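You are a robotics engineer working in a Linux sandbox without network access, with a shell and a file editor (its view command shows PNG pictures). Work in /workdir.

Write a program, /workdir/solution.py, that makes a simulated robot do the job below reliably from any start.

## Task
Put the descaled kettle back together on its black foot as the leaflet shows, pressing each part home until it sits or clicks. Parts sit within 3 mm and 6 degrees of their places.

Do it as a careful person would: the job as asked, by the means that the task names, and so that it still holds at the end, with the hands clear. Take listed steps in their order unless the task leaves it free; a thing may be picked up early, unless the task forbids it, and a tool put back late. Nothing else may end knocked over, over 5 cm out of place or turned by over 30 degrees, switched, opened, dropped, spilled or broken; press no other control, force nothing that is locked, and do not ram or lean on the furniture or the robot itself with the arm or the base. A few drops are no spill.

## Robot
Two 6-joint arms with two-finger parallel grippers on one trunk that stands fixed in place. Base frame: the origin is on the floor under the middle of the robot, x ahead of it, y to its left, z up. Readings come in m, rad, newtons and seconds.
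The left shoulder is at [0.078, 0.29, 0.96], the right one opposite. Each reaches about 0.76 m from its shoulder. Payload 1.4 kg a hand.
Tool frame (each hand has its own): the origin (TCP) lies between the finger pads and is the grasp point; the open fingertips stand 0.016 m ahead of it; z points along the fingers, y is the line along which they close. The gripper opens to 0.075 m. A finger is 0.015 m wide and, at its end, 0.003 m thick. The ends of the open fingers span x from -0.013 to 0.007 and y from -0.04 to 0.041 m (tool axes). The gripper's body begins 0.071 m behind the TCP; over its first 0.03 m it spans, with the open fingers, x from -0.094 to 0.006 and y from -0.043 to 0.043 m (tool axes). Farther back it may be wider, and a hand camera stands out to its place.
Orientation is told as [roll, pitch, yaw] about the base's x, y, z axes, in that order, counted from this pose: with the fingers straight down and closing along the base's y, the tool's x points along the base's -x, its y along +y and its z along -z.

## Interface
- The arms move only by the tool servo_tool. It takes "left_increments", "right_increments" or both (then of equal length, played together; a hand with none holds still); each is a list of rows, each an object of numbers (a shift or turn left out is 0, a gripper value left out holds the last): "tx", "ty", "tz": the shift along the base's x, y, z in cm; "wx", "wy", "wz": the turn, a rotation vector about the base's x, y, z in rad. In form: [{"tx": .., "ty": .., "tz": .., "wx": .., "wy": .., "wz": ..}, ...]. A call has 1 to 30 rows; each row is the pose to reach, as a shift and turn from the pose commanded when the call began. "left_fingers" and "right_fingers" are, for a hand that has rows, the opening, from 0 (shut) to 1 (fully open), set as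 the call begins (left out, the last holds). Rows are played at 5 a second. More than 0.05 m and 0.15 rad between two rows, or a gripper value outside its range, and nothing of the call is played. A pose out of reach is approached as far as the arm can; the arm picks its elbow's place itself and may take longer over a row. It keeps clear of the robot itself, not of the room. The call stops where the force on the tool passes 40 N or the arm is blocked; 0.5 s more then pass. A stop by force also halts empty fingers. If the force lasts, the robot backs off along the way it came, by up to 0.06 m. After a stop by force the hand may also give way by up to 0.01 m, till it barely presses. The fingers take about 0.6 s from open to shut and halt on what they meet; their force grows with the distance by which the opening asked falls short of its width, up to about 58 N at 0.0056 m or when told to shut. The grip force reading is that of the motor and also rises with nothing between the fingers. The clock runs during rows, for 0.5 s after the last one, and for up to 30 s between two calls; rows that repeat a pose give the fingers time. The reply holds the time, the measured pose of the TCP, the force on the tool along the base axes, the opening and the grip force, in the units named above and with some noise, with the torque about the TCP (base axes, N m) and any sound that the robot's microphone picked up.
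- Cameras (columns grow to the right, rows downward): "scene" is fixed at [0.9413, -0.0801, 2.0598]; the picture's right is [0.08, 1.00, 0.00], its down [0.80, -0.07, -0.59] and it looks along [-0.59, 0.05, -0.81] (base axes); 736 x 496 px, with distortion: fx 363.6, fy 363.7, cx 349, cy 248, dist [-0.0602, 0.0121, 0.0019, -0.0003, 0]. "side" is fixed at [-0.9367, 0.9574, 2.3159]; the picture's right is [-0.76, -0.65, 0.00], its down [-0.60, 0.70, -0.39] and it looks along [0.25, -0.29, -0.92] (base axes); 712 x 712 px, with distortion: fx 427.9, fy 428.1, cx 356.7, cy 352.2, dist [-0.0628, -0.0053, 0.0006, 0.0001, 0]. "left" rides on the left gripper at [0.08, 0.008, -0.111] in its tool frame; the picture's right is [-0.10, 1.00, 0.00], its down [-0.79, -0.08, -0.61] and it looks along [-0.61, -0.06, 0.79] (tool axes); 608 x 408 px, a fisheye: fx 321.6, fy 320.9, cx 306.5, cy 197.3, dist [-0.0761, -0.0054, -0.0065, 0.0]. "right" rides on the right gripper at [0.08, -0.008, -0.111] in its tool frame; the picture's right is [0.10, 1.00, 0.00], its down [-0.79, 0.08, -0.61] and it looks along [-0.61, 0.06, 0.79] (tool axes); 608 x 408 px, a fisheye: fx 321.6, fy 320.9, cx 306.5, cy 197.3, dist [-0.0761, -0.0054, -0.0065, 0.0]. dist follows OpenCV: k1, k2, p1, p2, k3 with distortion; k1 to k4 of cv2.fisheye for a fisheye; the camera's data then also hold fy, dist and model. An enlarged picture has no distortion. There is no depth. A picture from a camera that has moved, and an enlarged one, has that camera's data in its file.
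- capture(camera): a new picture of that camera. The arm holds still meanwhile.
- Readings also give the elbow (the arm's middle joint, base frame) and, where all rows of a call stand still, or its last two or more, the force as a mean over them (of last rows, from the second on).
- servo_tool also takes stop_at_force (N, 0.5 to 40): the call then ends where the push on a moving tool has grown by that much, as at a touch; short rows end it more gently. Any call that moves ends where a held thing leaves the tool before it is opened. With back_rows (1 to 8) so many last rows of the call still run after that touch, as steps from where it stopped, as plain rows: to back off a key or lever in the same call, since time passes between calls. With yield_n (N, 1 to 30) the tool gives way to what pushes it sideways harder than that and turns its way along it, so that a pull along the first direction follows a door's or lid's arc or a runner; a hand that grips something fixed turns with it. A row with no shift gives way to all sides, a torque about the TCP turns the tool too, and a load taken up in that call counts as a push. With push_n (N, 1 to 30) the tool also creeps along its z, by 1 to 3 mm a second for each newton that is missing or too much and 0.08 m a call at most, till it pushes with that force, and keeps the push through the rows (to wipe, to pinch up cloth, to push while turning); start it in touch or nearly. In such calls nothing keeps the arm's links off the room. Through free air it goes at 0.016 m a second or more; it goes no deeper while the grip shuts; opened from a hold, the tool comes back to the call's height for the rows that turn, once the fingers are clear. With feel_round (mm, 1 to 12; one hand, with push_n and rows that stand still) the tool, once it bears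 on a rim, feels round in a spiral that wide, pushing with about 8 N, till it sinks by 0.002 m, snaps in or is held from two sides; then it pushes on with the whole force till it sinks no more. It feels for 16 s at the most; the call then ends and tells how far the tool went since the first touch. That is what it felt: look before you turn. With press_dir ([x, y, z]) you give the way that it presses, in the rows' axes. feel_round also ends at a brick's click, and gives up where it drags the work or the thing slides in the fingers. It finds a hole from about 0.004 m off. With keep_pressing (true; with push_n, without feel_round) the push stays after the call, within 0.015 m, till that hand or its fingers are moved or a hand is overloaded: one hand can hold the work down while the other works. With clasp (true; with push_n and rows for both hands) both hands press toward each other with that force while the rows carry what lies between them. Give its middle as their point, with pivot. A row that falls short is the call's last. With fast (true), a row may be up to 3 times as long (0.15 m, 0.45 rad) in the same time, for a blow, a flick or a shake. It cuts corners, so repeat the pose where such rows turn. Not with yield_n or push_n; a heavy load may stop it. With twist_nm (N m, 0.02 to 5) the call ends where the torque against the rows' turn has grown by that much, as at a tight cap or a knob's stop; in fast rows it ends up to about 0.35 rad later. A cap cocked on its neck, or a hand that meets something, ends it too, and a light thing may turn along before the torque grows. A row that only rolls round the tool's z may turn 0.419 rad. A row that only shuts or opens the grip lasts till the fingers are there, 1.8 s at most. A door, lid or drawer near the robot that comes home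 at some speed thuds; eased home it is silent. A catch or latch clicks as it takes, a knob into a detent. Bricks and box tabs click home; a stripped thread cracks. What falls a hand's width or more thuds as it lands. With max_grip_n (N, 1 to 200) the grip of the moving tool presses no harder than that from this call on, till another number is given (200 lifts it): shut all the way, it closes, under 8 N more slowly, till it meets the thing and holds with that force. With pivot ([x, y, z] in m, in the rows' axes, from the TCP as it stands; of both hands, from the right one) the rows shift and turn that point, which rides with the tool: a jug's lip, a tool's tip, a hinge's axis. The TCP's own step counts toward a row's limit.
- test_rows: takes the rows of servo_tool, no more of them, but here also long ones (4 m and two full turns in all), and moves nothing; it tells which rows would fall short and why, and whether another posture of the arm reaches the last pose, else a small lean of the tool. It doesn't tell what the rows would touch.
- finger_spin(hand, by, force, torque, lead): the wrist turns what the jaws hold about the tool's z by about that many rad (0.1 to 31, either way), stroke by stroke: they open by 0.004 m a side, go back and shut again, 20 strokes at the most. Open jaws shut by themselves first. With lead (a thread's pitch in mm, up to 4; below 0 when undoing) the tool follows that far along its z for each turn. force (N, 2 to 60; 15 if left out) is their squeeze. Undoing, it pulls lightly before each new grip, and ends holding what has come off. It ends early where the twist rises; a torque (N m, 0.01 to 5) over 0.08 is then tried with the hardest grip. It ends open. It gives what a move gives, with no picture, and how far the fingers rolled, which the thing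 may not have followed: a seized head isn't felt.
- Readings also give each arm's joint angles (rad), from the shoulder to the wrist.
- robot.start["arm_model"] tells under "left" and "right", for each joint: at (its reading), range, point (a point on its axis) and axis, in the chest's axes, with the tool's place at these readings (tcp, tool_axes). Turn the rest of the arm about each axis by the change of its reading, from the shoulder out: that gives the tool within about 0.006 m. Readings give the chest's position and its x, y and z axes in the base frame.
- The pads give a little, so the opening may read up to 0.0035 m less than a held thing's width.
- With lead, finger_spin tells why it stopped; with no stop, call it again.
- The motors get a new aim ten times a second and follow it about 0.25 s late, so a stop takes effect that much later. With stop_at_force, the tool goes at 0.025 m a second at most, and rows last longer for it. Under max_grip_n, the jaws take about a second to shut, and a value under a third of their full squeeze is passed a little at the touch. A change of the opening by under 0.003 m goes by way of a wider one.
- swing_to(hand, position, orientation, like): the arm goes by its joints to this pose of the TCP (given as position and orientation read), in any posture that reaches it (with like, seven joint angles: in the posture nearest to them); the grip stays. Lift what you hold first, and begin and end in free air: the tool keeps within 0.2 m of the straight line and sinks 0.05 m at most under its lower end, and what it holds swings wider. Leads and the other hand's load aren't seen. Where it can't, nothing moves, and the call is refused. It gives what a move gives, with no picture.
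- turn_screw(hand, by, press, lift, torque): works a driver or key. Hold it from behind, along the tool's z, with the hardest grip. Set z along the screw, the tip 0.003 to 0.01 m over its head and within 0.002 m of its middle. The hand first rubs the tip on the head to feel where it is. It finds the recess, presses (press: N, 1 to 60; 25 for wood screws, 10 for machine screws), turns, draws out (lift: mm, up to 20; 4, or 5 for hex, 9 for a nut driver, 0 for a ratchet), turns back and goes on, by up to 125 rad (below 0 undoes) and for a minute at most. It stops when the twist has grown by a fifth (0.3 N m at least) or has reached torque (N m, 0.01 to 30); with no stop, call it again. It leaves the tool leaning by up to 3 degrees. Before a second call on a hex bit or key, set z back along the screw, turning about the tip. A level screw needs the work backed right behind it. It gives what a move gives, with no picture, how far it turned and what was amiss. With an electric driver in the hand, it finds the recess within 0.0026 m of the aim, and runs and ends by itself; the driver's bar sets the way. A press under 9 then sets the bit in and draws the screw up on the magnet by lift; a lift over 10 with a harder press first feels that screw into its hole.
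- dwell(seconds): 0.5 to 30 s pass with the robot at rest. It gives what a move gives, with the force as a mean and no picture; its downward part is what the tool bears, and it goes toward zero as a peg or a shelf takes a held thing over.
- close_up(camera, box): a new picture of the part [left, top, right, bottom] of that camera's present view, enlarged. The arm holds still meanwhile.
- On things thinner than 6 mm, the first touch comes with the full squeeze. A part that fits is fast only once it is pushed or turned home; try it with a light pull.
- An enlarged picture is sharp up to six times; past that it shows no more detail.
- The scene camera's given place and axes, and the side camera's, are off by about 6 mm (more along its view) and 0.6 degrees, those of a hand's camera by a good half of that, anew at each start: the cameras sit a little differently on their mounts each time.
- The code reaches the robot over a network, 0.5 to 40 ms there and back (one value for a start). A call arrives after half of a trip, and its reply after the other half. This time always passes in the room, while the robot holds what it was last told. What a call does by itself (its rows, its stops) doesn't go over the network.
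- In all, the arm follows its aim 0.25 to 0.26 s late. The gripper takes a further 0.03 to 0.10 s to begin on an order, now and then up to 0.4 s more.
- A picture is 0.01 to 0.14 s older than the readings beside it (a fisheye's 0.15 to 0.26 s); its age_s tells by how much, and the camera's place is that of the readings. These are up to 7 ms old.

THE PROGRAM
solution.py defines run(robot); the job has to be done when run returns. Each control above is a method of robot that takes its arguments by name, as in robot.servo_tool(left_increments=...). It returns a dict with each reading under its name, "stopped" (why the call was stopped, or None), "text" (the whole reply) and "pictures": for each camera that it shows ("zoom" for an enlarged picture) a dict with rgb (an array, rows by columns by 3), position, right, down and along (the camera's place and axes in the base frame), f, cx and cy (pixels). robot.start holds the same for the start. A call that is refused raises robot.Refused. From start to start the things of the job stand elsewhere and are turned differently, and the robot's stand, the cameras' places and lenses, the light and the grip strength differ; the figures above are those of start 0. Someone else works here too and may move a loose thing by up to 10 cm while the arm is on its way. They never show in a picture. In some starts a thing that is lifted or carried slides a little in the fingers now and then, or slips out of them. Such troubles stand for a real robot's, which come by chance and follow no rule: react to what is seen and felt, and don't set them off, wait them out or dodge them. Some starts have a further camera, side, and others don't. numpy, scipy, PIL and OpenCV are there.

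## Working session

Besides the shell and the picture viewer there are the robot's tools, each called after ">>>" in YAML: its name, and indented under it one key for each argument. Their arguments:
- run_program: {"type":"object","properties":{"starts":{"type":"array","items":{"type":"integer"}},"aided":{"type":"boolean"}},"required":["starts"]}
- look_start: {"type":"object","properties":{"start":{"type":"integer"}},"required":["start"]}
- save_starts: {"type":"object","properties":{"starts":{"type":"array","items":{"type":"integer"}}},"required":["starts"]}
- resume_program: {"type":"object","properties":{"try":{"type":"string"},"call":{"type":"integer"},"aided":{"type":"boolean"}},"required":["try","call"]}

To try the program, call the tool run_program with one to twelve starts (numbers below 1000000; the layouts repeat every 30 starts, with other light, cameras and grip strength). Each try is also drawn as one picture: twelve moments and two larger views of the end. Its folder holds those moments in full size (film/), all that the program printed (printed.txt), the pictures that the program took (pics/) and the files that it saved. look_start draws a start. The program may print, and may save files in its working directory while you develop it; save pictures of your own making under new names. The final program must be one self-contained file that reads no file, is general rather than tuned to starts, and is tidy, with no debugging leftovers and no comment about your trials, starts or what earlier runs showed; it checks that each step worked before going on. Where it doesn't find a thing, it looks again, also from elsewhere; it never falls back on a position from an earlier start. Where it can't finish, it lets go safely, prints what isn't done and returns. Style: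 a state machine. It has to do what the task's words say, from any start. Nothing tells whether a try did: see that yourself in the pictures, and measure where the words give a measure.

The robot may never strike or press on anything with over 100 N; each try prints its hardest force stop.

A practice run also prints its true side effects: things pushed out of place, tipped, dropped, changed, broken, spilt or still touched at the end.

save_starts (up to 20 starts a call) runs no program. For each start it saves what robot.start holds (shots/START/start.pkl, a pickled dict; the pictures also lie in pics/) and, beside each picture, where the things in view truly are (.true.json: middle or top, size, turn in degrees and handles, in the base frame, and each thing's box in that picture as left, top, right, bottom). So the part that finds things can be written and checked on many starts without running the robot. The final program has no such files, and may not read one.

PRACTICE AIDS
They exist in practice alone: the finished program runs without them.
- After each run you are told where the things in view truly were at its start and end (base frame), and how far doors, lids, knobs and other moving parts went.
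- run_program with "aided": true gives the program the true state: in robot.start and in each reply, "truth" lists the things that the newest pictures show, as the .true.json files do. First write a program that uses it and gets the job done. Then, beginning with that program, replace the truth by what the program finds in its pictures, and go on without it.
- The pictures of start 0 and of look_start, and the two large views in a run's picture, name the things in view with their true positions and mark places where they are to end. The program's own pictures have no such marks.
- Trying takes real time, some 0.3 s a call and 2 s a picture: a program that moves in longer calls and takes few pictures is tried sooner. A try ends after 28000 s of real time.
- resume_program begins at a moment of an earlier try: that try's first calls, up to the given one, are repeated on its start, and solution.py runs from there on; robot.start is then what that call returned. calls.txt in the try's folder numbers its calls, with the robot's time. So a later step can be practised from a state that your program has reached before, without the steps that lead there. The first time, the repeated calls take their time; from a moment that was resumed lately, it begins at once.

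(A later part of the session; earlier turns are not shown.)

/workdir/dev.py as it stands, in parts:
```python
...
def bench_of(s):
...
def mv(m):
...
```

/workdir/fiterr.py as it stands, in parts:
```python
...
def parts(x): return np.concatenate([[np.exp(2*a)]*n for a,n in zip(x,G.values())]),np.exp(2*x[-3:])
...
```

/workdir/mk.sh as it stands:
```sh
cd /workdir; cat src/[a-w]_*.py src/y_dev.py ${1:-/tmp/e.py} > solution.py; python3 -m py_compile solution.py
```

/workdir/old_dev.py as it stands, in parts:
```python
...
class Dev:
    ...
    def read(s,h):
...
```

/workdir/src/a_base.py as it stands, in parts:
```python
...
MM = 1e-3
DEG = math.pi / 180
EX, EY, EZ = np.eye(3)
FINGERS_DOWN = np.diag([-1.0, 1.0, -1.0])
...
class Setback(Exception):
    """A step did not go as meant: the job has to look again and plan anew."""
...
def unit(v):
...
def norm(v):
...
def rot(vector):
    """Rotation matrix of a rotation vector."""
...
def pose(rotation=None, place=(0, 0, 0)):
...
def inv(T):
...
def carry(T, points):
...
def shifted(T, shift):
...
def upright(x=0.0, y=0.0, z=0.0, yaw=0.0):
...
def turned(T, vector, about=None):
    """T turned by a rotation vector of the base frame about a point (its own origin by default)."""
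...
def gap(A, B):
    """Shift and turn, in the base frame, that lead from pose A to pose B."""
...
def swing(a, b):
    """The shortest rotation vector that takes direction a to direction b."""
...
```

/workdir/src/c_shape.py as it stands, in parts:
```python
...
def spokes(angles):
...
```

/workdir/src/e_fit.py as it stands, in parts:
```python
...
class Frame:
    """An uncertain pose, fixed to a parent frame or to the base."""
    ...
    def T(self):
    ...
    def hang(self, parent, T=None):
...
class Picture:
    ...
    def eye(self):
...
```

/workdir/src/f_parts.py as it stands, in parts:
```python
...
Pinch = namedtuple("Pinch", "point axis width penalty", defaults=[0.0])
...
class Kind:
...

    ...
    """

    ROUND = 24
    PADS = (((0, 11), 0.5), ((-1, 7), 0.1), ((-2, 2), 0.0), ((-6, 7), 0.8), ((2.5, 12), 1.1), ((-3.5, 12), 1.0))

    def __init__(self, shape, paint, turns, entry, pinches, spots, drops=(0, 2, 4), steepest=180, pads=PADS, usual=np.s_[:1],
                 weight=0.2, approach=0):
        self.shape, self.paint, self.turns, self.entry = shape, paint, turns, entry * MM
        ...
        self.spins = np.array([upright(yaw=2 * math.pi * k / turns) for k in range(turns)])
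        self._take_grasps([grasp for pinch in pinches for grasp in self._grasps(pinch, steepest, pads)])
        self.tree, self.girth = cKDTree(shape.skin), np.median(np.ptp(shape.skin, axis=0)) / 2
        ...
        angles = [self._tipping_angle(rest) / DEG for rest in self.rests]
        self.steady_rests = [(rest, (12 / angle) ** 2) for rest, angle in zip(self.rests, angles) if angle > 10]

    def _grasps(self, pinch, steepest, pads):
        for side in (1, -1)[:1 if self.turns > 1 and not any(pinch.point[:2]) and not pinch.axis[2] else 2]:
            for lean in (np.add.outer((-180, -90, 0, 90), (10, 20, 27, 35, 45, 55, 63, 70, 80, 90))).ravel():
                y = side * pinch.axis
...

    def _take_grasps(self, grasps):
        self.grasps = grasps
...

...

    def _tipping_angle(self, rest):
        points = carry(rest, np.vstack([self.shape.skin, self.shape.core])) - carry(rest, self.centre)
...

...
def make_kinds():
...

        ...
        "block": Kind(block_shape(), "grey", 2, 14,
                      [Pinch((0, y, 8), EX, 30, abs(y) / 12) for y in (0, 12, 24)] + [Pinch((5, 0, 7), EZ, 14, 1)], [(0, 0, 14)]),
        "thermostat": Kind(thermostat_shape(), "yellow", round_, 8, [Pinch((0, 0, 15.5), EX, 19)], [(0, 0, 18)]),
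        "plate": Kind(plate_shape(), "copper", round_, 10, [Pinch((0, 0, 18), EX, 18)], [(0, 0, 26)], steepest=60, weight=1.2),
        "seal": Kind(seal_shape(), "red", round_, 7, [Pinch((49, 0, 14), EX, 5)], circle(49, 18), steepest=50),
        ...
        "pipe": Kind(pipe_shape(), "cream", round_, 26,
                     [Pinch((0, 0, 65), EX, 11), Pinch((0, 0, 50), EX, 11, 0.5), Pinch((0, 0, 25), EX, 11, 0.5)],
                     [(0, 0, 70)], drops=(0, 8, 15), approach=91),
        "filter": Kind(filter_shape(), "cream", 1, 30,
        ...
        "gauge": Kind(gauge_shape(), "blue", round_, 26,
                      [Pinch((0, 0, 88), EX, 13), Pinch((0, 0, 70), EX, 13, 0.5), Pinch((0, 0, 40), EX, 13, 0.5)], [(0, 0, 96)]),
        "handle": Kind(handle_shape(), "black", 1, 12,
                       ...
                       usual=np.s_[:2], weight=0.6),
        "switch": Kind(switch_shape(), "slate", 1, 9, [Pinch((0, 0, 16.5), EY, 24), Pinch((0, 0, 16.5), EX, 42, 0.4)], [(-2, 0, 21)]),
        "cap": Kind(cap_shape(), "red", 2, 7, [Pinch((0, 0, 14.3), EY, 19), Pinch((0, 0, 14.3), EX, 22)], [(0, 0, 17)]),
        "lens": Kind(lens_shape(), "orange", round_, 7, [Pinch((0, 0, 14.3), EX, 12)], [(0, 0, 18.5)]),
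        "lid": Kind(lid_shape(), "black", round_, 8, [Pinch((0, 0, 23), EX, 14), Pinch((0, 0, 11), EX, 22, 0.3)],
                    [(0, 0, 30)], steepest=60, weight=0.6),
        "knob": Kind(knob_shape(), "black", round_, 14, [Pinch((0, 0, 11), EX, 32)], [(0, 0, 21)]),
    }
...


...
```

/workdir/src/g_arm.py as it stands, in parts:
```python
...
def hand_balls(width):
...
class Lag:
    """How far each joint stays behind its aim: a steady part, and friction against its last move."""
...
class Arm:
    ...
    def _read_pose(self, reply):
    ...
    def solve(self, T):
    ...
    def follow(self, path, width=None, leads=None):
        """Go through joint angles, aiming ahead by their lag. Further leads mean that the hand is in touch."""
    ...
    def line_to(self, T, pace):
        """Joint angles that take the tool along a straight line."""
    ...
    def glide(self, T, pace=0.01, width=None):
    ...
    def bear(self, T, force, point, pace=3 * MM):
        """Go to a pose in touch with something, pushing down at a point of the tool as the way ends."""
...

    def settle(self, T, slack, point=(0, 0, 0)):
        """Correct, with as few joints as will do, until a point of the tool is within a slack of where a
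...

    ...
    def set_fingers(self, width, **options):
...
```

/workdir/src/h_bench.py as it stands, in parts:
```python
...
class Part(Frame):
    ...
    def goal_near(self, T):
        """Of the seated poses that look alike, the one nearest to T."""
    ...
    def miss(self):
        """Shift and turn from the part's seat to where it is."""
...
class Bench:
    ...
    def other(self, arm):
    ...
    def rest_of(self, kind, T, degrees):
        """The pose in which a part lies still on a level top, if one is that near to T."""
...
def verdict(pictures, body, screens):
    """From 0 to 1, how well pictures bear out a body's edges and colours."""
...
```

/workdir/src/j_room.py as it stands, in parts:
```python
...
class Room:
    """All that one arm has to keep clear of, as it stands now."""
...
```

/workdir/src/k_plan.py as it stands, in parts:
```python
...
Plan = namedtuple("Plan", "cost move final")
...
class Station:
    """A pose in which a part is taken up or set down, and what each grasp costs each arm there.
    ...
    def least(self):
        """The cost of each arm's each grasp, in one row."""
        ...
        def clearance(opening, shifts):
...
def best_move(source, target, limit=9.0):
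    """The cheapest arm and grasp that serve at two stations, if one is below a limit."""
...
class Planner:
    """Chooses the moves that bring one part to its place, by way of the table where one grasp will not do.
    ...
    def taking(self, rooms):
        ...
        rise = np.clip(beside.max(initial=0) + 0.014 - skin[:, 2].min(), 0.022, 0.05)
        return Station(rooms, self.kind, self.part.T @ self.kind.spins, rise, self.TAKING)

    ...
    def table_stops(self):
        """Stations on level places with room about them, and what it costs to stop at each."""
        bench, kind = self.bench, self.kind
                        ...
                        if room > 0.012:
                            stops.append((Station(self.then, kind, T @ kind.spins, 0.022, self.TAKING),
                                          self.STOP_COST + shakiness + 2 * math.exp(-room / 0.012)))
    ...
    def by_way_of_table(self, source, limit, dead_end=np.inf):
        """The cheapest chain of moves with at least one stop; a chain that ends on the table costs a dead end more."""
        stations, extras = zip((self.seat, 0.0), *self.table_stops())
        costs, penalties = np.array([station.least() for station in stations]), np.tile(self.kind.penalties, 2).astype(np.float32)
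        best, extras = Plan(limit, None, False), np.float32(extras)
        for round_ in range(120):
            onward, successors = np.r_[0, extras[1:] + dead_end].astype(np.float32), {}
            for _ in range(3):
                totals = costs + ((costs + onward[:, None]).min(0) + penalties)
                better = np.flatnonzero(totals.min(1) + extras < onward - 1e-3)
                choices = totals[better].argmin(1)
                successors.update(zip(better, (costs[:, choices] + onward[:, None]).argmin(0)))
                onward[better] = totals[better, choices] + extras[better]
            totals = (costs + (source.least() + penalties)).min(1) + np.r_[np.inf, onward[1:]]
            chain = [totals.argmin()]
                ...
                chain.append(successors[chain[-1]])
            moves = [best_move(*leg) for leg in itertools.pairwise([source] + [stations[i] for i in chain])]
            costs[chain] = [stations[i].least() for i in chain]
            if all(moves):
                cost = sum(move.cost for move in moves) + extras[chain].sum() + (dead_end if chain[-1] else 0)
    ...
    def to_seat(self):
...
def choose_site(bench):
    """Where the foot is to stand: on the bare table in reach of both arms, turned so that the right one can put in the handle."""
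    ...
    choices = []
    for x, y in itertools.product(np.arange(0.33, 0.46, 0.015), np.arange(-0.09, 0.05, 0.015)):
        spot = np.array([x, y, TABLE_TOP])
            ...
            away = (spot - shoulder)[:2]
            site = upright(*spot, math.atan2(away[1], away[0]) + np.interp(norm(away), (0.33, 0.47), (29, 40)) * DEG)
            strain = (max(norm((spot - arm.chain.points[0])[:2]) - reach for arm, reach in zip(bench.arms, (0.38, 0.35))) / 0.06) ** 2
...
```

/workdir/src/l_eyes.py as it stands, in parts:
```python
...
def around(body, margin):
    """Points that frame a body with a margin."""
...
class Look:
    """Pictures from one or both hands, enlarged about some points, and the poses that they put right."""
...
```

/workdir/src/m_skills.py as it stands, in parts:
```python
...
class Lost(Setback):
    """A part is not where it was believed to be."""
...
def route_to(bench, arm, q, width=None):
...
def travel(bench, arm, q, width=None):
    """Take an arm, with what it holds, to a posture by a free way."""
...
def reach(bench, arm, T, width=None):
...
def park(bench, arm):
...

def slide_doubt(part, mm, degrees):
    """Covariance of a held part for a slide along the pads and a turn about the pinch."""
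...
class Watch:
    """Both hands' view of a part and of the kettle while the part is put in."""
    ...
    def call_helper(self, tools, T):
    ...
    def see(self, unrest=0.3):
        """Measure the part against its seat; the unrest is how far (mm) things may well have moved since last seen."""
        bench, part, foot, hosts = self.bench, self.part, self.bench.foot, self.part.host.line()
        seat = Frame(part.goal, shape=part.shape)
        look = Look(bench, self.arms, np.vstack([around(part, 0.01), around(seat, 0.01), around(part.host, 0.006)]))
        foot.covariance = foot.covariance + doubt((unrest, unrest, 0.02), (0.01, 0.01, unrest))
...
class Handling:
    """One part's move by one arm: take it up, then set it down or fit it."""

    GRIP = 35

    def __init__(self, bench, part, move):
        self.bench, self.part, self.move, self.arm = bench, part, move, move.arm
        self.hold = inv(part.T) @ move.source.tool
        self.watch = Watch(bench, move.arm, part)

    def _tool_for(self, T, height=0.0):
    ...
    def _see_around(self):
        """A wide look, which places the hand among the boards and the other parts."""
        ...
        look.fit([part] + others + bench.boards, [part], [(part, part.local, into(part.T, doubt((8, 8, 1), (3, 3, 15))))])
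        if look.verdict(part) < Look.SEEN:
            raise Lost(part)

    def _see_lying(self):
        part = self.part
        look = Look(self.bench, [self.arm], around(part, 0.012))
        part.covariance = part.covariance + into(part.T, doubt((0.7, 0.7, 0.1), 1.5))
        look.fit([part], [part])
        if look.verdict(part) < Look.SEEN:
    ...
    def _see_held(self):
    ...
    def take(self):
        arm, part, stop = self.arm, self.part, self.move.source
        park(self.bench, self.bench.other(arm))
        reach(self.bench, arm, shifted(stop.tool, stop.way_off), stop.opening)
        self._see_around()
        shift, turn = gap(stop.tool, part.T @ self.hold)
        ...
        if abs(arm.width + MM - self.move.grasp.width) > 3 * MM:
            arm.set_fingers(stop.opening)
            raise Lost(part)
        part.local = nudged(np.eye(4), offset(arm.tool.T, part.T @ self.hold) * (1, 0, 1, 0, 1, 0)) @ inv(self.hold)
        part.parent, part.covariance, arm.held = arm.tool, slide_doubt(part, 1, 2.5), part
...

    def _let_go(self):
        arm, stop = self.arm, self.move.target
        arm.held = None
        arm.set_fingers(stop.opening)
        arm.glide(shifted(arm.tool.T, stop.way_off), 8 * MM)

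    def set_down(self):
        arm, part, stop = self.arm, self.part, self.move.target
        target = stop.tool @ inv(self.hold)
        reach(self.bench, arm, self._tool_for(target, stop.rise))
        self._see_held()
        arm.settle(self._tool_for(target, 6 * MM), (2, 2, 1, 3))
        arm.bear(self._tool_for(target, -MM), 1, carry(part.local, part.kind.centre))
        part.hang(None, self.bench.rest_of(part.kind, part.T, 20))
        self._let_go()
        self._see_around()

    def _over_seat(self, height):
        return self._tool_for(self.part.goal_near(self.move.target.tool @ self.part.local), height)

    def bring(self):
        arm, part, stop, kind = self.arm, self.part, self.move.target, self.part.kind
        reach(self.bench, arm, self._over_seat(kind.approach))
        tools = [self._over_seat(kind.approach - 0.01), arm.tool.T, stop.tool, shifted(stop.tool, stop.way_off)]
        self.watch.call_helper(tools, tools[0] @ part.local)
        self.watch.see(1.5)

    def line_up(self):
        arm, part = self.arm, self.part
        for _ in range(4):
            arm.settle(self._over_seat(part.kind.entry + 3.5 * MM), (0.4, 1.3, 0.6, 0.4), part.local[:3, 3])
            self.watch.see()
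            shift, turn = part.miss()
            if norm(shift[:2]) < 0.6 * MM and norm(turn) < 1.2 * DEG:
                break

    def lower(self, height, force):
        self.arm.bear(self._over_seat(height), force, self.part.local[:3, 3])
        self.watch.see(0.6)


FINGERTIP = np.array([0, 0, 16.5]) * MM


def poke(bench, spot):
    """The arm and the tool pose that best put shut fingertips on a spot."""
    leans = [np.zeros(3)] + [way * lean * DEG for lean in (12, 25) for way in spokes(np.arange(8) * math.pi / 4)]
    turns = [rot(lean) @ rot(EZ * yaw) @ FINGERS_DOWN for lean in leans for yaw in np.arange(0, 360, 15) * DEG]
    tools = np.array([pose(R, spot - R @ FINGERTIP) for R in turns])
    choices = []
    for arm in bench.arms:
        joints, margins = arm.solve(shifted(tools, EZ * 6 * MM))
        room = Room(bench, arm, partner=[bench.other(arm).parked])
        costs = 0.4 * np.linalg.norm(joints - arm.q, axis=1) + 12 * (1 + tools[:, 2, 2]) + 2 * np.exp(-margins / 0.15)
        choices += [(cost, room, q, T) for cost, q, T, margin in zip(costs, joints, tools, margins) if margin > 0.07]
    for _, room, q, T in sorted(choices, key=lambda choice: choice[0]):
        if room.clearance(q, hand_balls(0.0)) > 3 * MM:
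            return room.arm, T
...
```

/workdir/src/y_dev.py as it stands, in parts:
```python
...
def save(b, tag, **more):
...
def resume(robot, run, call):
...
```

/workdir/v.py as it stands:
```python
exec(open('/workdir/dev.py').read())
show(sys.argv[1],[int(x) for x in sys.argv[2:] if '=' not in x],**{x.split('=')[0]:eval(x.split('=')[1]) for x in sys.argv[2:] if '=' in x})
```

```bash
cd /workdir && python3 - <<'E'
s=open('src/f_parts.py').read()
def R(a,b):
    global s
    assert a in s,a
    s=s.replace(a,b)
R('(10, 20, 27, 35, 45, 55, 63, 70, 80, 90)','(10, 20, 27, 33, 38, 45, 52, 57, 63, 70, 80, 90)')
R('(12 / angle) ** 2','(20 / angle) ** 2')
R('''[Pinch((0, y, 8), EX, 30, abs(y) / 12) for y in (0, 12, 24)] + [Pinch((5, 0, 7), EZ, 14, 1)], [(0, 0, 14)]),''',
'''[Pinch((0, y, z), EX, 30, y / 24) for y in (0, 12, 24) for z in (10, 4)] + [Pinch((5, 0, 7), EZ, 14, 1)],
                      [(0, 0, 14)]),''')
R('''[Pinch((0, 0, 15.5), EX, 19)], [(0, 0, 18)]),''','''
                           [Pinch((0, 0, 15.5), EX, 19), Pinch((0, 0, 12.5), EX, 19, 0.3), Pinch((0, 0, 4), EX, 15, 0.5)], [(0, 0, 18)]),''')
R('round_, 8, \n','round_, 8,\n')
R('''1, 9, [Pinch((0, 0, 16.5), EY, 24), Pinch((0, 0, 16.5), EX, 42, 0.4)], [(-2, 0, 21)]),''','''1, 9,
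                       [Pinch((0, 0, 16.5), EY, 24), Pinch((0, 0, 16.5), EX, 42, 0.4), Pinch((0, 0, 12), EY, 24, 0.3),
                        Pinch((0, 0, 12), EX, 42, 0.5), Pinch((0, 0, 4), EX, 12, 0.5), Pinch((0, 0, 4), EY, 10, 0.5)], [(-2, 0, 21)]),''')
R('''2, 7, [Pinch((0, 0, 14.3), EY, 19), Pinch((0, 0, 14.3), EX, 22)], [(0, 0, 17)]),''','''2, 7,
                    [Pinch((0, 0, 14.3), EY, 19), Pinch((0, 0, 14.3), EX, 22), Pinch((0, 0, 10), EY, 19, 0.3),
                     Pinch((0, 0, 10), EX, 22, 0.3), Pinch((0, 0, 2), EY, 8, 0.5), Pinch((0, 0, 2), EX, 8, 0.5)], [(0, 0, 17)]),''')
R('[Pinch((0, 0, 14.3), EX, 12)]','[Pinch((0, 0, 14.3), EX, 12), Pinch((0, 0, 10), EX, 12, 0.3)]')
R('[Pinch((0, 0, 11), EX, 32)]','[Pinch((0, 0, 13), EX, 32), Pinch((0, 0, 6), EX, 32, 0.3)]')
open('src/f_parts.py','w').write(s)
s=open('src/k_plan.py').read()
R('np.arange(0.33, 0.46, 0.015), np.arange(-0.09, 0.05, 0.015)','np.arange(0.38, 0.46, 0.015), np.arange(-0.09, 0.05, 0.01)')
R('np.interp(norm(away), (0.33, 0.47), (29, 40))','np.interp(norm(away), (0.38, 0.5), (22, 34))')
open('src/k_plan.py','w').write(s)
E
cat > /tmp/q.py <<'E'
exec(open('/workdir/dev.py').read())
for name in sys.argv[1:]:
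    b=bench_of(0);b.site=choose_site(b);p=[p for p in b.parts if p.kind.name==name][0];k=p.kind
    for q in b.parts[:b.parts.index(p)]: q.hang(q.host,q.goal if q.host else b.site);q.seated=True
    for rest in k.rests:
        if k._tipping_angle(rest)<4*DEG: continue
        p.local=upright(.42,.25,.748,.7)@rest;o=['%s up%s tip %.0f:'%(name,rest[2,:3].round(1),k._tipping_angle(rest)/DEG)];t=time.time()
        for i in range(5):
            c,m,f=Planner(b,p).to_seat()
            if not m: o.append('NONE');break
            p.local=m.target.tool@inv(inv(p.T)@m.source.tool);o.append(mv(m)+('' if f else '>%s'%p.T[2,:3].round(1)))
            if f: break
        print(*o,'%.0fs'%(time.time()-t),flush=True)
E
(python3 /tmp/q.py block thermostat pipe filter gauge > /tmp/p1.txt 2>&1 &  python3 /tmp/q.py handle switch cap lens knob > /tmp/p2.txt 2>&1; wait); cat /tmp/p1.txt /tmp/p2.txt | sed 's/  */ /g; s/-0\. /0 /g; s/0\. /0 /g'
```

```text
block up[0 0 1.] tip 65: l4.8[52/7 52/7]>[ 0 0 1.] l1.1[10/7 10/4] 4s
block up[0 0 -1.] tip 64: l4.5[52/7 38/7]>[0 1. 0.] r4.2[57/7 33/3]>[0 0 1.] r0.6[0/7 0/4] 11s
block up[1. 0 0.] tip 25: NONE 8s
block up[0 1. 0.] tip 10: NONE 13s
thermostat up[0 0 1.] tip 35: NONE 15s
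thermostat up[0 0 -1.] tip 47: NONE 14s
thermostat up[0.2 1. 0 ] tip 13: NONE 14s
thermostat up[ 1. 0 0.3] tip 16: NONE 10s
pipe up[0 0 1.] tip 8: l1.2[10/7 10/4] 1s
pipe up[ 0.6 -0.8 0 ] tip 58: NONE 2s
pipe up[0 0 -1.] tip 8: NONE 1s
filter up[1. 0 0.] tip 78: l3.3[38/7 52/4] 0s
filter up[-0.9 0 0.4] tip 37: l1.2[43/7 43/7]>[-0.9 0 0.4] r2.1[34/7 33/4] 2s
filter up[-0.7 -0.7 0 ] tip 25: NONE 1s
filter up[-0.7 0.7 0 ] tip 25: NONE 2s
filter up[0 0 -1.] tip 9: NONE 2s
gauge up[0 0 1.] tip 7: l2.8[27/7 27/4] 2s
gauge up[-0.9 -0.4 0 ] tip 41: NONE 2s
gauge up[0 0 -1.] tip 7: NONE 2s
handle up[0 1. 0.] tip 45: l4.3[18/7 70/4] 0s
handle up[ 0 -1. 0.] tip 45: l2.7[22/7 70/7]>[0 0 -1.] l2.1[70/7 35/7]>[1. 0 0.3] l1.4[30/7 45/4] 7s
handle up[-1. 0 0.] tip 28: l2.7[48/7 45/7]>[0 0 -1.] l1.9[52/7 53/7]>[ 1. 0 0.3] l1.5[23/7 52/4] 6s
handle up[1. 0 0.3] tip 25: l1.0[37/7 38/4] 0s
handle up[0 0 -1.] tip 12: l2.1[70/7 35/7]>[1. 0 0.3] l1.4[30/7 45/4] 3s
switch up[0 0 1.] tip 22: l1.4[0/7 0/4] 0s
switch up[0 0 -1.] tip 46: NONE 2s
switch up[ 0 -0.8 0.5] tip 19: l1.4[30/7 27/7]>[0 0 1.] l1.4[0/7 0/4] 3s
switch up[0 0.8 0.5] tip 19: l2.5[12/7 45/2] 0s
switch up[0.6 0 0.8] tip 11: l1.6[14/7 20/4] 0s
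switch up[-0.6 0 0.8] tip 11: l0.4[7/7 27/7]>[0 0 1.] l1.4[0/7 0/4] 3s
cap up[0 0 1.] tip 24: l1.4[20/7 20/4] 0s
cap up[0 0 -1.] tip 50: NONE 1s
cap up[ 0 -0.8 0.5] tip 34: l0.6[5/7 5/7]>[0 -0.8 0.5] l1.7[24/7 33/4] 2s
cap up[0.8 0 0.6] tip 28: l2.2[23/7 27/4] 0s
cap up[ 0.5 -0.5 0.7] tip 6: l3.7[31/3 38/4] 0s
cap up[0.5 0.5 0.7] tip 6: l3.5[31/3 38/4] 0s
lens up[0 0 1.] tip 14: l1.7[20/7 20/4] 1s
lens up[0.5 0.9 0 ] tip 27: l6.3[20/7 70/2] 3s
lens up[0 0 -1.] tip 28: NONE 5s
knob up[0 0 1.] tip 57: l0.9[20/7 20/4] 0s
knob up[0 0 -1.] tip 55: l1.9[52/7 38/7]>[1. 0.1 0 ] l1.6[33/7 57/4] 1s
knob up[-0.4 -0.9 0 ] tip 14: l1.7[33/7 57/4] 0s
```

```bash
cd /workdir && python3 - <<'E'
s=open('src/f_parts.py').read()
def R(a,b):
    global s
    assert a in s,a
    s=s.replace(a,b)
R('''((2.5, 12), 1.1), ((-3.5, 12), 1.0))''','''((2.5, 12), 1.1), ((-3.5, 12), 1.0),
            ((0, 13.7), 1.6), ((4.2, 13.7), 2.4))''')
R('''weight=0.2, approach=0):''','''weight=0.2, approach=0, reversible=False):''')
R('''        self._take_grasps([grasp for pinch''','''        self.flips = [np.eye(4)] + [turned(np.eye(4), EX * math.pi, shape.middle)] * reversible
        self._take_grasps([grasp for pinch''')
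R('''    def _take_grasps(self, grasps):''','''    def variants(self, T):
        """The poses that look like T; a round part's first one has its x level."""
        if self.turns == self.ROUND and abs(T[2, 2]) < 0.999:
            T = T @ upright(yaw=math.atan2(-T[2, 0], T[2, 1]))
        return np.concatenate([T @ flip @ self.spins for flip in self.flips])

    def _take_grasps(self, grasps):''')
R('approach=91)','approach=91, reversible=True)')
R('''Pinch((0, 0, 40), EX, 13, 0.5)], [(0, 0, 96)]),''','''Pinch((0, 0, 50), EX, 13, 0.5)],
                      [(0, 0, 96)], reversible=True),''')
R('Pinch((0, 0, 25), EX, 11, 0.5)','Pinch((0, 0, 35), EX, 11, 0.5)')
open('src/f_parts.py','w').write(s)
s=open('src/k_plan.py').read()
R('self.part.T @ self.kind.spins','self.kind.variants(self.part.T)')
R('kind, T @ kind.spins, 0.022','kind, kind.variants(T), 0.022')
open('src/k_plan.py','w').write(s)
E
sed -i 's/    for rest in k.rests:/    for q in b.parts:\n        if not q.seated and q.T[1,3]>0: q.known=False\n    for rest in k.rests[1:]:/; s/upright(.42,.25,.748,.7)/upright(.45,.27,.748,.7)/' /tmp/q.py
(python3 /tmp/q.py block thermostat pipe  > /tmp/p1.txt 2>&1 &  python3 /tmp/q.py filter gauge switch cap lens > /tmp/p2.txt 2>&1; wait); cat /tmp/p1.txt /tmp/p2.txt | sed 's/  */ /g; s/-0\. /0 /g; s/0\. /0 /g'
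```

```text
block up[0 0 -1.] tip 64: l2.2[45/7 45/7]>[0 1. 0.] l2.0[38/7 52/4] 5s
block up[1. 0 0.] tip 25: l2.2[45/7 45/7]>[0 1. 0.] l2.2[57/7 33/7]>[0 0 1.] l0.8[10/7 10/4] 7s
block up[0 1. 0.] tip 10: l0.2[0/7 0/7]>[0 1. 0.] l1.9[45/7 45/4] 5s
thermostat up[0 0 -1.] tip 47: l3.0[52/7 38/7]>[0.3 1. 0 ] l3.3[33/7 57/4] 10s
thermostat up[0.2 1. 0 ] tip 13: l0.9[0/7 17/7]>[0.2 0.9 0.3] l1.9[28/7 45/4] 16s
thermostat up[ 1. 0 0.3] tip 16: l3.1[53/7 20/4] 1s
pipe up[ 0.6 -0.8 0 ] tip 58: l6.6[10/7 80/4] 3s
pipe up[0 0 -1.] tip 8: l1.2[10/7 10/4] 1s
filter up[1. 0 0.] tip 78: l3.5[52/5 38/4] 0s
filter up[-0.9 0 0.4] tip 37: l1.2[43/7 43/7]>[-0.9 0 0.4] r2.1[34/7 33/4] 2s
filter up[-0.7 -0.7 0 ] tip 25: NONE 9s
filter up[-0.7 0.7 0 ] tip 25: NONE 10s
filter up[0 0 -1.] tip 9: NONE 11s
gauge up[-0.9 -0.4 0 ] tip 41: r4.5[52/7 38/4] 1s
gauge up[0 0 -1.] tip 7: l2.8[27/7 27/4] 2s
switch up[0 0 -1.] tip 46: NONE 3s
switch up[ 0 -0.8 0.5] tip 19: l1.4[30/7 27/7]>[0 0 1.] l1.4[0/7 0/4] 4s
switch up[0 0.8 0.5] tip 19: l2.6[5/7 52/4] 0s
switch up[0.6 0 0.8] tip 11: l1.6[14/7 20/4] 0s
switch up[-0.6 0 0.8] tip 11: l0.5[7/7 27/7]>[0 0 1.] l1.4[0/7 0/4] 4s
cap up[0 0 -1.] tip 50: NONE 1s
cap up[ 0 -0.8 0.5] tip 34: l0.6[5/7 5/7]>[0 -0.8 0.5] l1.7[24/7 33/4] 2s
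cap up[0.8 0 0.6] tip 28: l2.2[23/7 27/4] 0s
cap up[ 0.5 -0.5 0.7] tip 6: l3.7[31/3 38/4] 0s
cap up[0.5 0.5 0.7] tip 6: l3.3[31/3 38/4] 0s
lens up[0.5 0.9 0 ] tip 27: l5.4[20/7 70/4] 2s
lens up[0 0 -1.] tip 28: NONE 6s
```

```bash
cd /workdir && python3 - <<'E'
s=open('src/k_plan.py').read()
def R(a,b):
    global s
    assert a in s,a
    s=s.replace(a,b)
R('''                            stops.append((Station(self.then, kind, kind.variants(T), 0.022, self.TAKING),
                                          self.STOP_COST + shakiness + 2 * math.exp(-room / 0.012)))
        return stops
''','''                            lying, *tipping = [Station(self.then, kind, kind.variants(upright(*spot, yaw) @ way), 0.022, self.TAKING)
                                               for way in [rest, *kind.tipping_into(rest)]]
                            cost = self.STOP_COST + shakiness + 2 * math.exp(-room / 0.012)
                            stops += [(lying, lying, cost)] + [(station, lying, cost + 3) for station in tipping]
        return stops
''')
R('"""Stations on level places with room about them, and what it costs to stop at each."""','"""For level places with room about them: where the part is let go, where it then lies, and what that stop costs."""')
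R('''        stations, extras = zip((self.seat, 0.0), *self.table_stops())
        costs, penalties = np.array([station.least() for station in stations]), np.tile(self.kind.penalties, 2).astype(np.float32)
        best, extras = Plan(limit, None, False), np.float32(extras)
''','''        ends, starts, extras = zip((self.seat, self.seat, 0.0), *self.table_stops())
        leaving, taking = (np.array([station.least() for station in stations]) for stations in (ends, starts))
        best, extras, penalties = Plan(limit, None, False), np.float32(extras), np.float32(np.tile(self.kind.penalties, 2))
''')
R('totals = costs + ((costs + onward[:, None]).min(0) + penalties)','totals = taking + ((leaving + onward[:, None]).min(0) + penalties)')
R('(costs[:, choices] + onward','(leaving[:, choices] + onward')
R('totals = (costs + (source.least()','totals = (leaving + (source.least()')
R('''            moves = [best_move(*leg) for leg in itertools.pairwise([source] + [stations[i] for i in chain])]
            costs[chain] = [stations[i].least() for i in chain]
''','''            moves = [best_move(start, ends[i]) for start, i in zip([source] + [starts[i] for i in chain], chain)]
            for i in chain:
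                leaving[i], taking[i] = ends[i].least(), starts[i].least()
''')
open('src/k_plan.py','w').write(s)
s=open('src/f_parts.py').read()
R('''    def _tipping_angle(self, rest):''','''    def tipping_into(self, rest):
        """Poses with a side of the part level, from which it tips into a rest by itself."""
        for side in (EX, EY, -EX, -EY) if self.turns < self.ROUND else [unit(rest[2, :3] * (1, 1, 0))]:
            if 0.8 < rest[2, :3] @ side < 0.95:
                T = turned(rest, swing(rest[:3, :3] @ side, EZ), carry(rest, self.centre))
                yield shifted(T, -EZ * carry(T, self.shape.skin)[:, 2].min())

    def _tipping_angle(self, rest):''')
open('src/f_parts.py','w').write(s)
E
(python3 /tmp/q.py filter > /tmp/p1.txt 2>&1 &  python3 /tmp/q.py switch cap lens > /tmp/p2.txt 2>&1; wait); cat /tmp/p1.txt /tmp/p2.txt | sed 's/  */ /g; s/-0\. /0 /g; s/0\. /0 /g' | grep -e '-1\.\] tip' -e filter -e Err -e line;  (/usr/bin/time -f %MkB python3 /tmp/p.py 0 3 5 6 9 > /tmp/p1.txt 2>&1 || python3 /tmp/p.py 0 3 5 6 9 > /tmp/p1.txt 2>&1 &  python3 /tmp/p.py 10 12 14 17 18 > /tmp/p2.txt 2>&1; wait); cat /tmp/p1.txt /tmp/p2.txt
```

```text
filter up[1. 0 0.] tip 78: l3.5[52/5 38/4] 0s
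filter up[-0.9 0 0.4] tip 37: l1.2[43/7 43/7]>[-0.9 0 0.4] r2.1[34/7 33/4] 3s
filter up[-0.7 -0.7 0 ] tip 25: l1.5[20/7 27/7]>[-1. 0 0.] l0.8[20/7 43/7]>[-0.9 0 0.4] r2.1[34/7 33/4] 7s
filter up[-0.7 0.7 0 ] tip 25: l1.5[20/7 27/7]>[-1. 0 0.] l0.8[20/7 43/7]>[-0.9 0 0.4] r2.1[34/7 33/4] 9s
filter up[0 0 -1.] tip 9: l2.7[57/7 52/7]>[-0.7 0.7 0 ] l1.6[9/7 38/7]>[-1. 0 0.] l0.8[20/7 43/7]>[-0.9 0 0.4] r2.1[34/7 33/4] 16s
switch up[0 0 -1.] tip 46: l4.5[52/7 38/7]>[0 1. 0.] l3.1[33/7 57/2] 11s
cap up[0 0 -1.] tip 50: NONE 11s
lens up[0 0 -1.] tip 28: NONE 6s
0 site [ 0.4  -0.02] 68; plate>[0.6  0.35]/0(2.9 0s) l0.6[27/7 27/7]; filter>[ 0.4  -0.56]/67(4.0 3s) r0.3[9/7 10/7] 16s
3 site [ 0.4  -0.02] 68; switch>[0.46 0.24]/0(3.7 4s) l0.4[9/7 10/7]; handle>[ 0.49 -0.35]/88(4.7 11s) r0.5[2/7 2/7]; filter>[ 0.38 -0.12]/67(4.9 3s) r1.1[33/7 34/7] 29s
5 site [ 0.4  -0.02] 68; plate>[0.51 0.17]/0(2.3 0s) l0.3[10/7 10/7]; limescale filter NONE at [ 0.6  -0.13  0.74] up [-0.92 -0.04  0.4 ] 9s; handle>[0.49 0.27]/88(8.1 4s) l2.0[38/7 40/7]; handle l4.3[18/7 70/4] 39s
6 site [ 0.38 -0.02] 68; thermostat>[ 0.39 -0.15]/0(3.0 5s) r0.2[0/7 0/7]; plate>[0.42 0.23]/0(2.0 0s) l0.2[0/7 0/7]; thermostat>[ 0.38 -0.14]/73(6.2 10s) r1.1[10/7 7/7]; filter>[0.35 0.14]/90(16.0 7s) r2.0[19/7 20/7]; filter>[0.4  0.22]/90(11.8 8s) l1.9[14/7 33/7]; filter>[0.52 0.04]/67(4.9 3s) l0.7[10/7 33/7] 67s
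9 site [ 0.38 -0.02] 68; filter>[ 0.37 -0.56]/67(3.8 3s) r0.2[4/7 3/7]; handle>[ 0.57 -0.36]/88(4.5 4s) r0.6[2/7 2/7]; switch r3.4[33/5 33/2] 22s
10 site [ 0.38 -0.02] 68; block>[ 0.46 -0.49]/0(3.2 3s) r0.8[10/7 10/7]; switch>[ 0.58 -0.48]/0(6.1 23s) r2.0[27/7 27/7]; handle r4.1[19/7 70/4] 55s
12 site [ 0.4  -0.02] 68; thermostat>[ 0.37 -0.54]/0(3.0 5s) r0.2[1/7 0/7]; filter>[ 0.43 -0.09]/67(4.9 4s) r0.6[28/7 29/7]; block>[0.52 0.01]/90(13.2 3s) r5.1[52/7 38/7]; thermostat>[ 0.35 -0.5 ]/73(5.9 10s) r0.8[10/7 7/7] 36s
14 site [ 0.38 -0.02] 68; filter>[ 0.29 -0.15]/67(3.9 3s) r0.2[14/7 13/7]; handle>[0.28 0.12]/88(8.4 6s) r3.1[16/5 22/7]; handle r3.4[25/7 63/4]; knob>[0.28 0.2 ]/90(7.6 4s) r2.9[38/7 52/7] 25s
17 site [ 0.38 -0.02] 68; filter>[ 0.5  -0.57]/67(4.2 4s) r0.4[10/7 10/7]; handle r4.1[19/7 70/4] 14s
18 site [ 0.38 -0.03] 66; filter>[ 0.26 -0.06]/67(5.1 23s) l1.1[14/7 13/7]; block>[0.31 0.19]/90(9.9 5s) r2.6[32/7 57/7]; jug>[0.41 0.36]/0(2.7 1s) l0.7[27/7 33/7] 43s
```

```bash
cd /workdir && python3 - <<'E'
s=open('src/m_skills.py').read()
def R(a,b):
    global s
    assert a in s,a
    s=s.replace(a,b)
R('''        self.hold = inv(part.T) @ move.source.tool
        self.watch = Watch(bench, move.arm, part)
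''','''        self.hold, self.watch = move.grasp.tool, Watch(bench, move.arm, part)
''')
R('''        park(self.bench, self.bench.other(arm))
        reach(self.bench, arm, shifted(stop.tool, stop.way_off), stop.opening)
''','''        part.hang(None, stop.part)
        park(self.bench, self.bench.other(arm))
        reach(self.bench, arm, shifted(stop.tool, stop.way_off), stop.opening)
''')
R('''            arm.set_fingers(stop.opening)
            raise Lost(part)
''','''            part.spurned.append(self.hold)
            self._let_go(stop)
            self._see_around()
            raise Setback(f"the fingers missed the {part.name}")
''')
R('''    def _let_go(self):
        arm, stop = self.arm, self.move.target
        arm.held = None
        arm.set_fingers(stop.opening)
        arm.glide(shifted(arm.tool.T, stop.way_off), 8 * MM)
''','''    def _check_hold(self):
        """Make sure that the part is still held much as the move was planned."""
        shift, turn = gap(self.hold, inv(self.part.local))
        if norm(shift) > 4 * MM or norm(turn) > 9 * DEG:
            raise Setback(f"the {self.part.name} has slid in the fingers")

    def _let_go(self, stop):
        self.arm.held = None
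        self.arm.set_fingers(stop.opening)
        self.arm.glide(shifted(self.arm.tool.T, stop.way_off), 8 * MM)
''')
R('''        if look.verdict(part) < Look.SEEN:
            raise Lost(part)

    def take(self):''','''        if look.verdict(part) < Look.SEEN:
            raise Lost(part)
        self._check_hold()

    def take(self):''')
R('''        part = self.part
        look = Look(self.bench, [self.arm], around(part, 0.014))
''','''        part = self.part
        check_grip(self.arm)
        look = Look(self.bench, [self.arm], around(part, 0.014))
''')
R('''        target = stop.tool @ inv(self.hold)
        reach(self.bench, arm, self._tool_for(target, stop.rise))
        self._see_held()
        arm.settle(self._tool_for(target, 6 * MM), (2, 2, 1, 3))
        arm.bear(self._tool_for(target, -MM), 1, carry(part.local, part.kind.centre))
        part.hang(None, self.bench.rest_of(part.kind, part.T, 20))
        self._let_go()
''','''        reach(self.bench, arm, self._tool_for(stop.part, stop.rise))
        self._see_held()
        arm.settle(self._tool_for(stop.part, 6 * MM), (2, 2, 1, 3))
        arm.bear(self._tool_for(stop.part, -MM), 1, carry(part.local, part.kind.centre))
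        part.hang(None, self.bench.rest_of(part.kind, part.T, 42))
        self._let_go(stop)
''')
a=s.index('    def _over_seat');b=s.index('FINGERTIP = ')
s=s[:a]+'''    def _over_seat(self, height):
        return self._tool_for(self.part.goal_near(self.move.target.tool @ self.part.local), height)

    def _see(self, unrest):
        self.watch.see(unrest)
        if self.watch.verdict < Look.SEEN:
            raise Lost(self.part)
        self._check_hold()

    def bring(self):
        arm, part, stop, kind = self.arm, self.part, self.move.target, self.part.kind
        reach(self.bench, arm, self._over_seat(kind.approach))
        tools = [self._over_seat(kind.approach - 0.01), arm.tool.T, stop.tool, shifted(stop.tool, stop.way_off)]
        self.watch.call_helper(tools, tools[0] @ part.local)
        self._see(1.5)

    def _line_up(self, aside):
        arm, part = self.arm, self.part
        for _ in range(4):
            arm.settle(shifted(self._over_seat(part.kind.entry + 3.5 * MM), aside), (0.4, 1.3, 0.6, 0.4), part.local[:3, 3])
            self._see(0.3)
            shift, turn = part.miss()
            if norm((shift - aside)[:2]) < 0.6 * MM and norm(turn) < 1.2 * DEG:
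                break

    def _lower(self, height, force, aside):
        """Lower the part to a height over its seat, and tell how far it stays above that."""
        self.arm.bear(shifted(self._over_seat(height), aside), force, self.part.local[:3, 3])
        self.watch.see(0.6)
        return self.part.miss()[0][2] - height

    def put_in(self):
        """Lower the part into its seat and let go. Where it lands on the rim, try again a little to each side."""
        arm, part, stop = self.arm, self.part, self.move.target
        drop = part.kind.approach - stop.rise
        height = drop if drop > 5 * MM else 0.0
        for aside in np.vstack([np.zeros((2, 3)), spokes(np.arange(4) * math.pi / 2) * 1.2 * MM]):
            self._line_up(aside)
            short = self._lower(height, 0 if height else 2, aside)
            if self.CLICK < short < part.kind.entry - height - 2 * MM:
                short = self._lower(height, 8, aside)
            if short < self.CLICK:
                part.hang(part.host)
                self._let_go(stop)
                return
            arm.withdraw(EZ * (part.kind.entry + 4 * MM - height - short))
            self._see(1)
        part.spurned.append(self.hold)
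        raise Setback(f"the {part.name} does not go in")


'''+s[b:]
R('''    GRIP = 35
''','''    GRIP = 35
    # A part that is in its seat may stay this far above it until it is pressed.
    CLICK = 4 * MM
''')
R('''def slide_doubt(''','''def check_grip(arm):
    if arm.held and arm.width < 1.5 * MM:
        raise Lost(arm.held)


def slide_doubt(''')
R('''        seat = Frame(part.goal, shape=part.shape)
''','''        check_grip(self.arm)
        seat = Frame(part.goal, shape=part.shape)
''')
a=s.index('def poke')
s=s[:a]+'''def poke(bench, spot, worker):
    """The arm, the working one if it can, and the tool pose that best put shut fingertips on a spot."""
    leans = [np.zeros(3)] + [way * lean * DEG for lean in (12, 25) for way in spokes(np.arange(8) * math.pi / 4)]
    turns = [rot(lean) @ rot(EZ * yaw) @ FINGERS_DOWN for lean in leans for yaw in np.arange(0, 360, 15) * DEG]
    tools = np.array([pose(R, spot - R @ FINGERTIP) for R in turns])
    for arm in (worker, bench.other(worker)):
        joints, margins = arm.solve(shifted(tools, EZ * 6 * MM))
        room = Room(bench, arm, partner=[bench.other(arm).parked])
        costs = 0.4 * np.linalg.norm(joints - arm.q, axis=1) + 12 * (1 + tools[:, 2, 2]) + 2 * np.exp(-margins / 0.15)
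        for i in np.argsort(costs):
            if margins[i] > 0.07 and room.clearance(joints[i], hand_balls(0.0)) > 3 * MM:
                return arm, tools[i]
    raise Setback("no fingertip can reach the place to press")


def press(bench, worker, part, spot, force):
    """Push down on a spot of a part with shut fingers."""
    arm, T = poke(bench, carry(part.T, spot), worker)
    above = shifted(T, EZ * 9 * MM)
    if route_to(bench, arm, arm.solve(above)[0], 0.0) is None:
        park(bench, bench.other(arm))
    reach(bench, arm, above, 0.0)
    arm.settle(shifted(T, EZ * 5 * MM), (1, 2, 3, 3), FINGERTIP)
    arm.bear(shifted(T, -EZ * np.clip(part.miss()[0][2], 0, 0.02)), force, FINGERTIP)
    arm.withdraw(T[:3, 3] + EZ * 0.014 - arm.tool.T[:3, 3])
    return arm
'''
open('src/m_skills.py','w').write(s)
s=open('src/g_arm.py').read()
R('''    def settle(self''','''    def withdraw(self, shift):
        """Move out of touch."""
        self.follow(self.line_to(shifted(self.tool.T, shift), 6 * MM), leads=0.0)

    def settle(self''')
open('src/g_arm.py','w').write(s)
E
cat > /tmp/e.py <<'E'
def fitit(b,p,forces=(3,8,15)):
    while True:
        c,m,final=Planner(b,p).to_seat()
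        h=Handling(b,p,m);h.take()
        if final: break
        h.set_down();save(b,'aside')
    save(b,'taken')
    h.bring();h.put_in();h.watch.see(1);p.seated=True
    for f in forces:
        for spot in p.kind.spots[::3]: a=press(b,h.arm,p,spot,f)
        a.set_fingers(.04);h.watch.see(1)
    park(b,b.other(h.arm));save(b,p.name)
def run(robot):
    b,_=resume(robot,'017_start0',512);P={p.kind.name:p for p in b.parts};b.site=b.foot.T;b.foot.seated=True
    a=b.arms[1];a.adrift=True;a.lag=Lag();travel(b,a,a.parked);print(a.adrift,gap(a.aim,a._read_pose(a.reply)))
    fitit(b,P['filter'],(3,8))
    fitit(b,P['handle'],(3,8,13))
E
sh mk.sh
```

```text
(no output)
```

>>> resume_program:
  try: "017_start0"
  call: 512

```text
start 0: the program crashed; ended at 973 s after 37 calls; force stops 0; side effects: jugkettle filter is still touched; picture: runs/018_start0/film.png
truly, at the start (base frame, m): kettle foot middle [0.555, -0.026, 0.765], turned 176.0 degrees; control block middle [0.483, -0.515, 0.747], turned -151.0 degrees; heating plate middle [0.398, -0.021, 0.753], turned -92.0 degrees; seal ring middle [0.426, 0.431, 0.756], turned -108.0 degrees; limescale filter middle [0.4, -0.543, 0.744], turned 139.0 degrees; steam pipe middle [0.538, -0.215, 0.783], turned -90.0 degrees; water gauge middle [0.518, -0.275, 0.796], turned -90.0 degrees; thermostat middle [0.342, -0.428, 0.749], turned 129.0 degrees; thermostat middle [0.532, -0.415, 0.757], turned 121.0 degrees; steel jug middle [0.467, 0.225, 0.81], turned 32.0 degrees; kettle handle middle [0.357, -0.234, 0.761], turned -138.0 degrees; switch block middle [0.472, -0.249, 0.758], turned -153.0 degrees; pilot lens middle [0.586, -0.173, 0.749], turned 149.0 degrees; rocker cap middle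 [0.568, -0.458, 0.748], turned -52.0 degrees; dished lid middle [0.613, -0.326, 0.763], turned -177.0 degrees; lid knob middle [0.524, -0.129, 0.75], turned -39.0 degrees
truly, at the end (base frame, m): kettle foot middle [0.388, 0.0, 0.765], turned 83.0 degrees; heating plate middle [0.385, -0.02, 0.79], turned -117.0 degrees; seal ring middle [0.384, -0.021, 0.789], turned -146.0 degrees; limescale filter middle [0.38, -0.058, 0.938], turned 75.0 degrees; steam pipe middle [0.48, 0.06, 0.746], turned 22.0 degrees; water gauge middle [0.454, -0.049, 0.788], turned -122.0 degrees; steel jug middle [0.381, -0.001, 0.848], turned 77.0 degrees; kettle handle middle [0.357, -0.234, 0.761], turned -138.0 degrees; switch block middle [0.472, -0.249, 0.758], turned -153.0 degrees; pilot lens middle [0.586, -0.173, 0.749], turned 149.0 degrees; rocker cap middle [0.568, -0.458, 0.748], turned -52.0 degrees; dished lid middle [0.613, -0.326, 0.763], turned -177.0 degrees; lid knob middle [0.524, -0.129, 0.75], turned -39.0 degrees; teakettle parts board middle [0.513, -0.315, 0.762], turned -90.0 degrees; teakettle parts board middle [0.51, 0.282, 0.744], turned -93.0 degrees
   [513] 
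False (array([ 0., -0.,  0.]), array([0., 0., 0.]))
limescale filter r0.3[9/7 10/7] pinch [ 0.  0. 45.] pad [-1.  0.  7.] drop -103 call 514
  look 516 0.84 0.89 0.53 0.00 free d [-1.8 -1.2 0.3] [0.5 -0.5 0.0] MISS [39.6 -497.8 -104.0] [-66.3 -22.1 55.1] slop [-0.6 0.7 -1.2] F 1.1
  look 519 0.78 free d [-0.6 0.6 0.5] [-0.0 0.6 0.1] slop [-1.0 0.5 0.4] F 1.5
  grip 33.3 force 35
  look 526 0.70 held d [-0.3 -0.0 -0.9] [0.5 0.1 -0.2] slop [-1.0 0.5 0.3] F -2.9
  look 528 0.78 held d [1.4 0.1 2.1] [-0.5 2.6 0.1] slop [-0.5 0.2 0.2] F 0.2
  bear 1: Fz 4.7 short [-0.6 1.2 1.3]
  look 533 0.85 0.00 0.43 0.00 free d [1.9 1.0 -0.3] [0.5 -0.8 -0.3] MISS [21.3 -490.7 -103.7] [-62.2 24.7 -14.7] slop [1.5 1.2 1.0] F -2.5
== aside  call 533  t 933 cpu 5
limescale filter r1.9[33/7 33/4] pinch [ 0.  0. 45.] pad [-1.  0.  7.] drop 18 call 533
  look 536 0.82 0.90 0.45 0.00 free d [0.7 0.1 -0.0] [0.8 0.2 -0.0] MISS [22.0 -490.7 -103.7] [-61.5 25.0 -14.4] slop [-1.4 -1.9 -1.8] F 1.0
  look 539 0.72 free d [-0.3 0.1 -0.2] [3.2 -1.8 -0.1] slop [-1.2 -2.3 -2.7] F 0.8
  grip 33.1 force 35
  look 544 0.78 held d [1.6 -0.7 -2.7] [0.4 3.2 -1.3] slop [-1.1 -2.1 -2.5] F -1.0
== taken  call 544  t 956 cpu 6
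  look 549 0.72 0.09 0.06 held d [0.5 0.4 0.1] [0.2 0.4 1.0] MISS [-0.2 1.0 68.9] [0.1 0.6 -1.9] slop [0.3 -0.5 0.7] [0.5 0.6 2.0] F 3.4
  look 549 0.73 0.09 0.06 held d [0.0 0.1 0.1] [0.1 0.1 0.2] MISS [-0.5 1.2 68.8] [-0.0 0.7 -2.4] slop [0.4 -0.5 0.7] [1.0 0.9 1.8] F 3.4
Traceback (most recent call last):
  File "solution.py", line 2649, in run
    fitit(b,P['filter'],(3,8))
    ~~~~~^^^^^^^^^^^^^^^^^^^^^
  File "solution.py", line 2641, in fitit
    h.bring();h.put_in();h.watch.see(1);p.seated=True
    ~~~~~~~^^
  File "solution.py", line 2451, in bring
    self._see(1.5)
    ~~~~~~~~~^^^^^
  File "solution.py", line 2441, in _see
    self.watch.see(unrest)
    ~~~~~~~~~~~~~~^^^^^^^^
  File "solution.py", line 2342, in see
    raise Lost(foot)
<run_path>.Lost: the foot is not where it was thought to be
```

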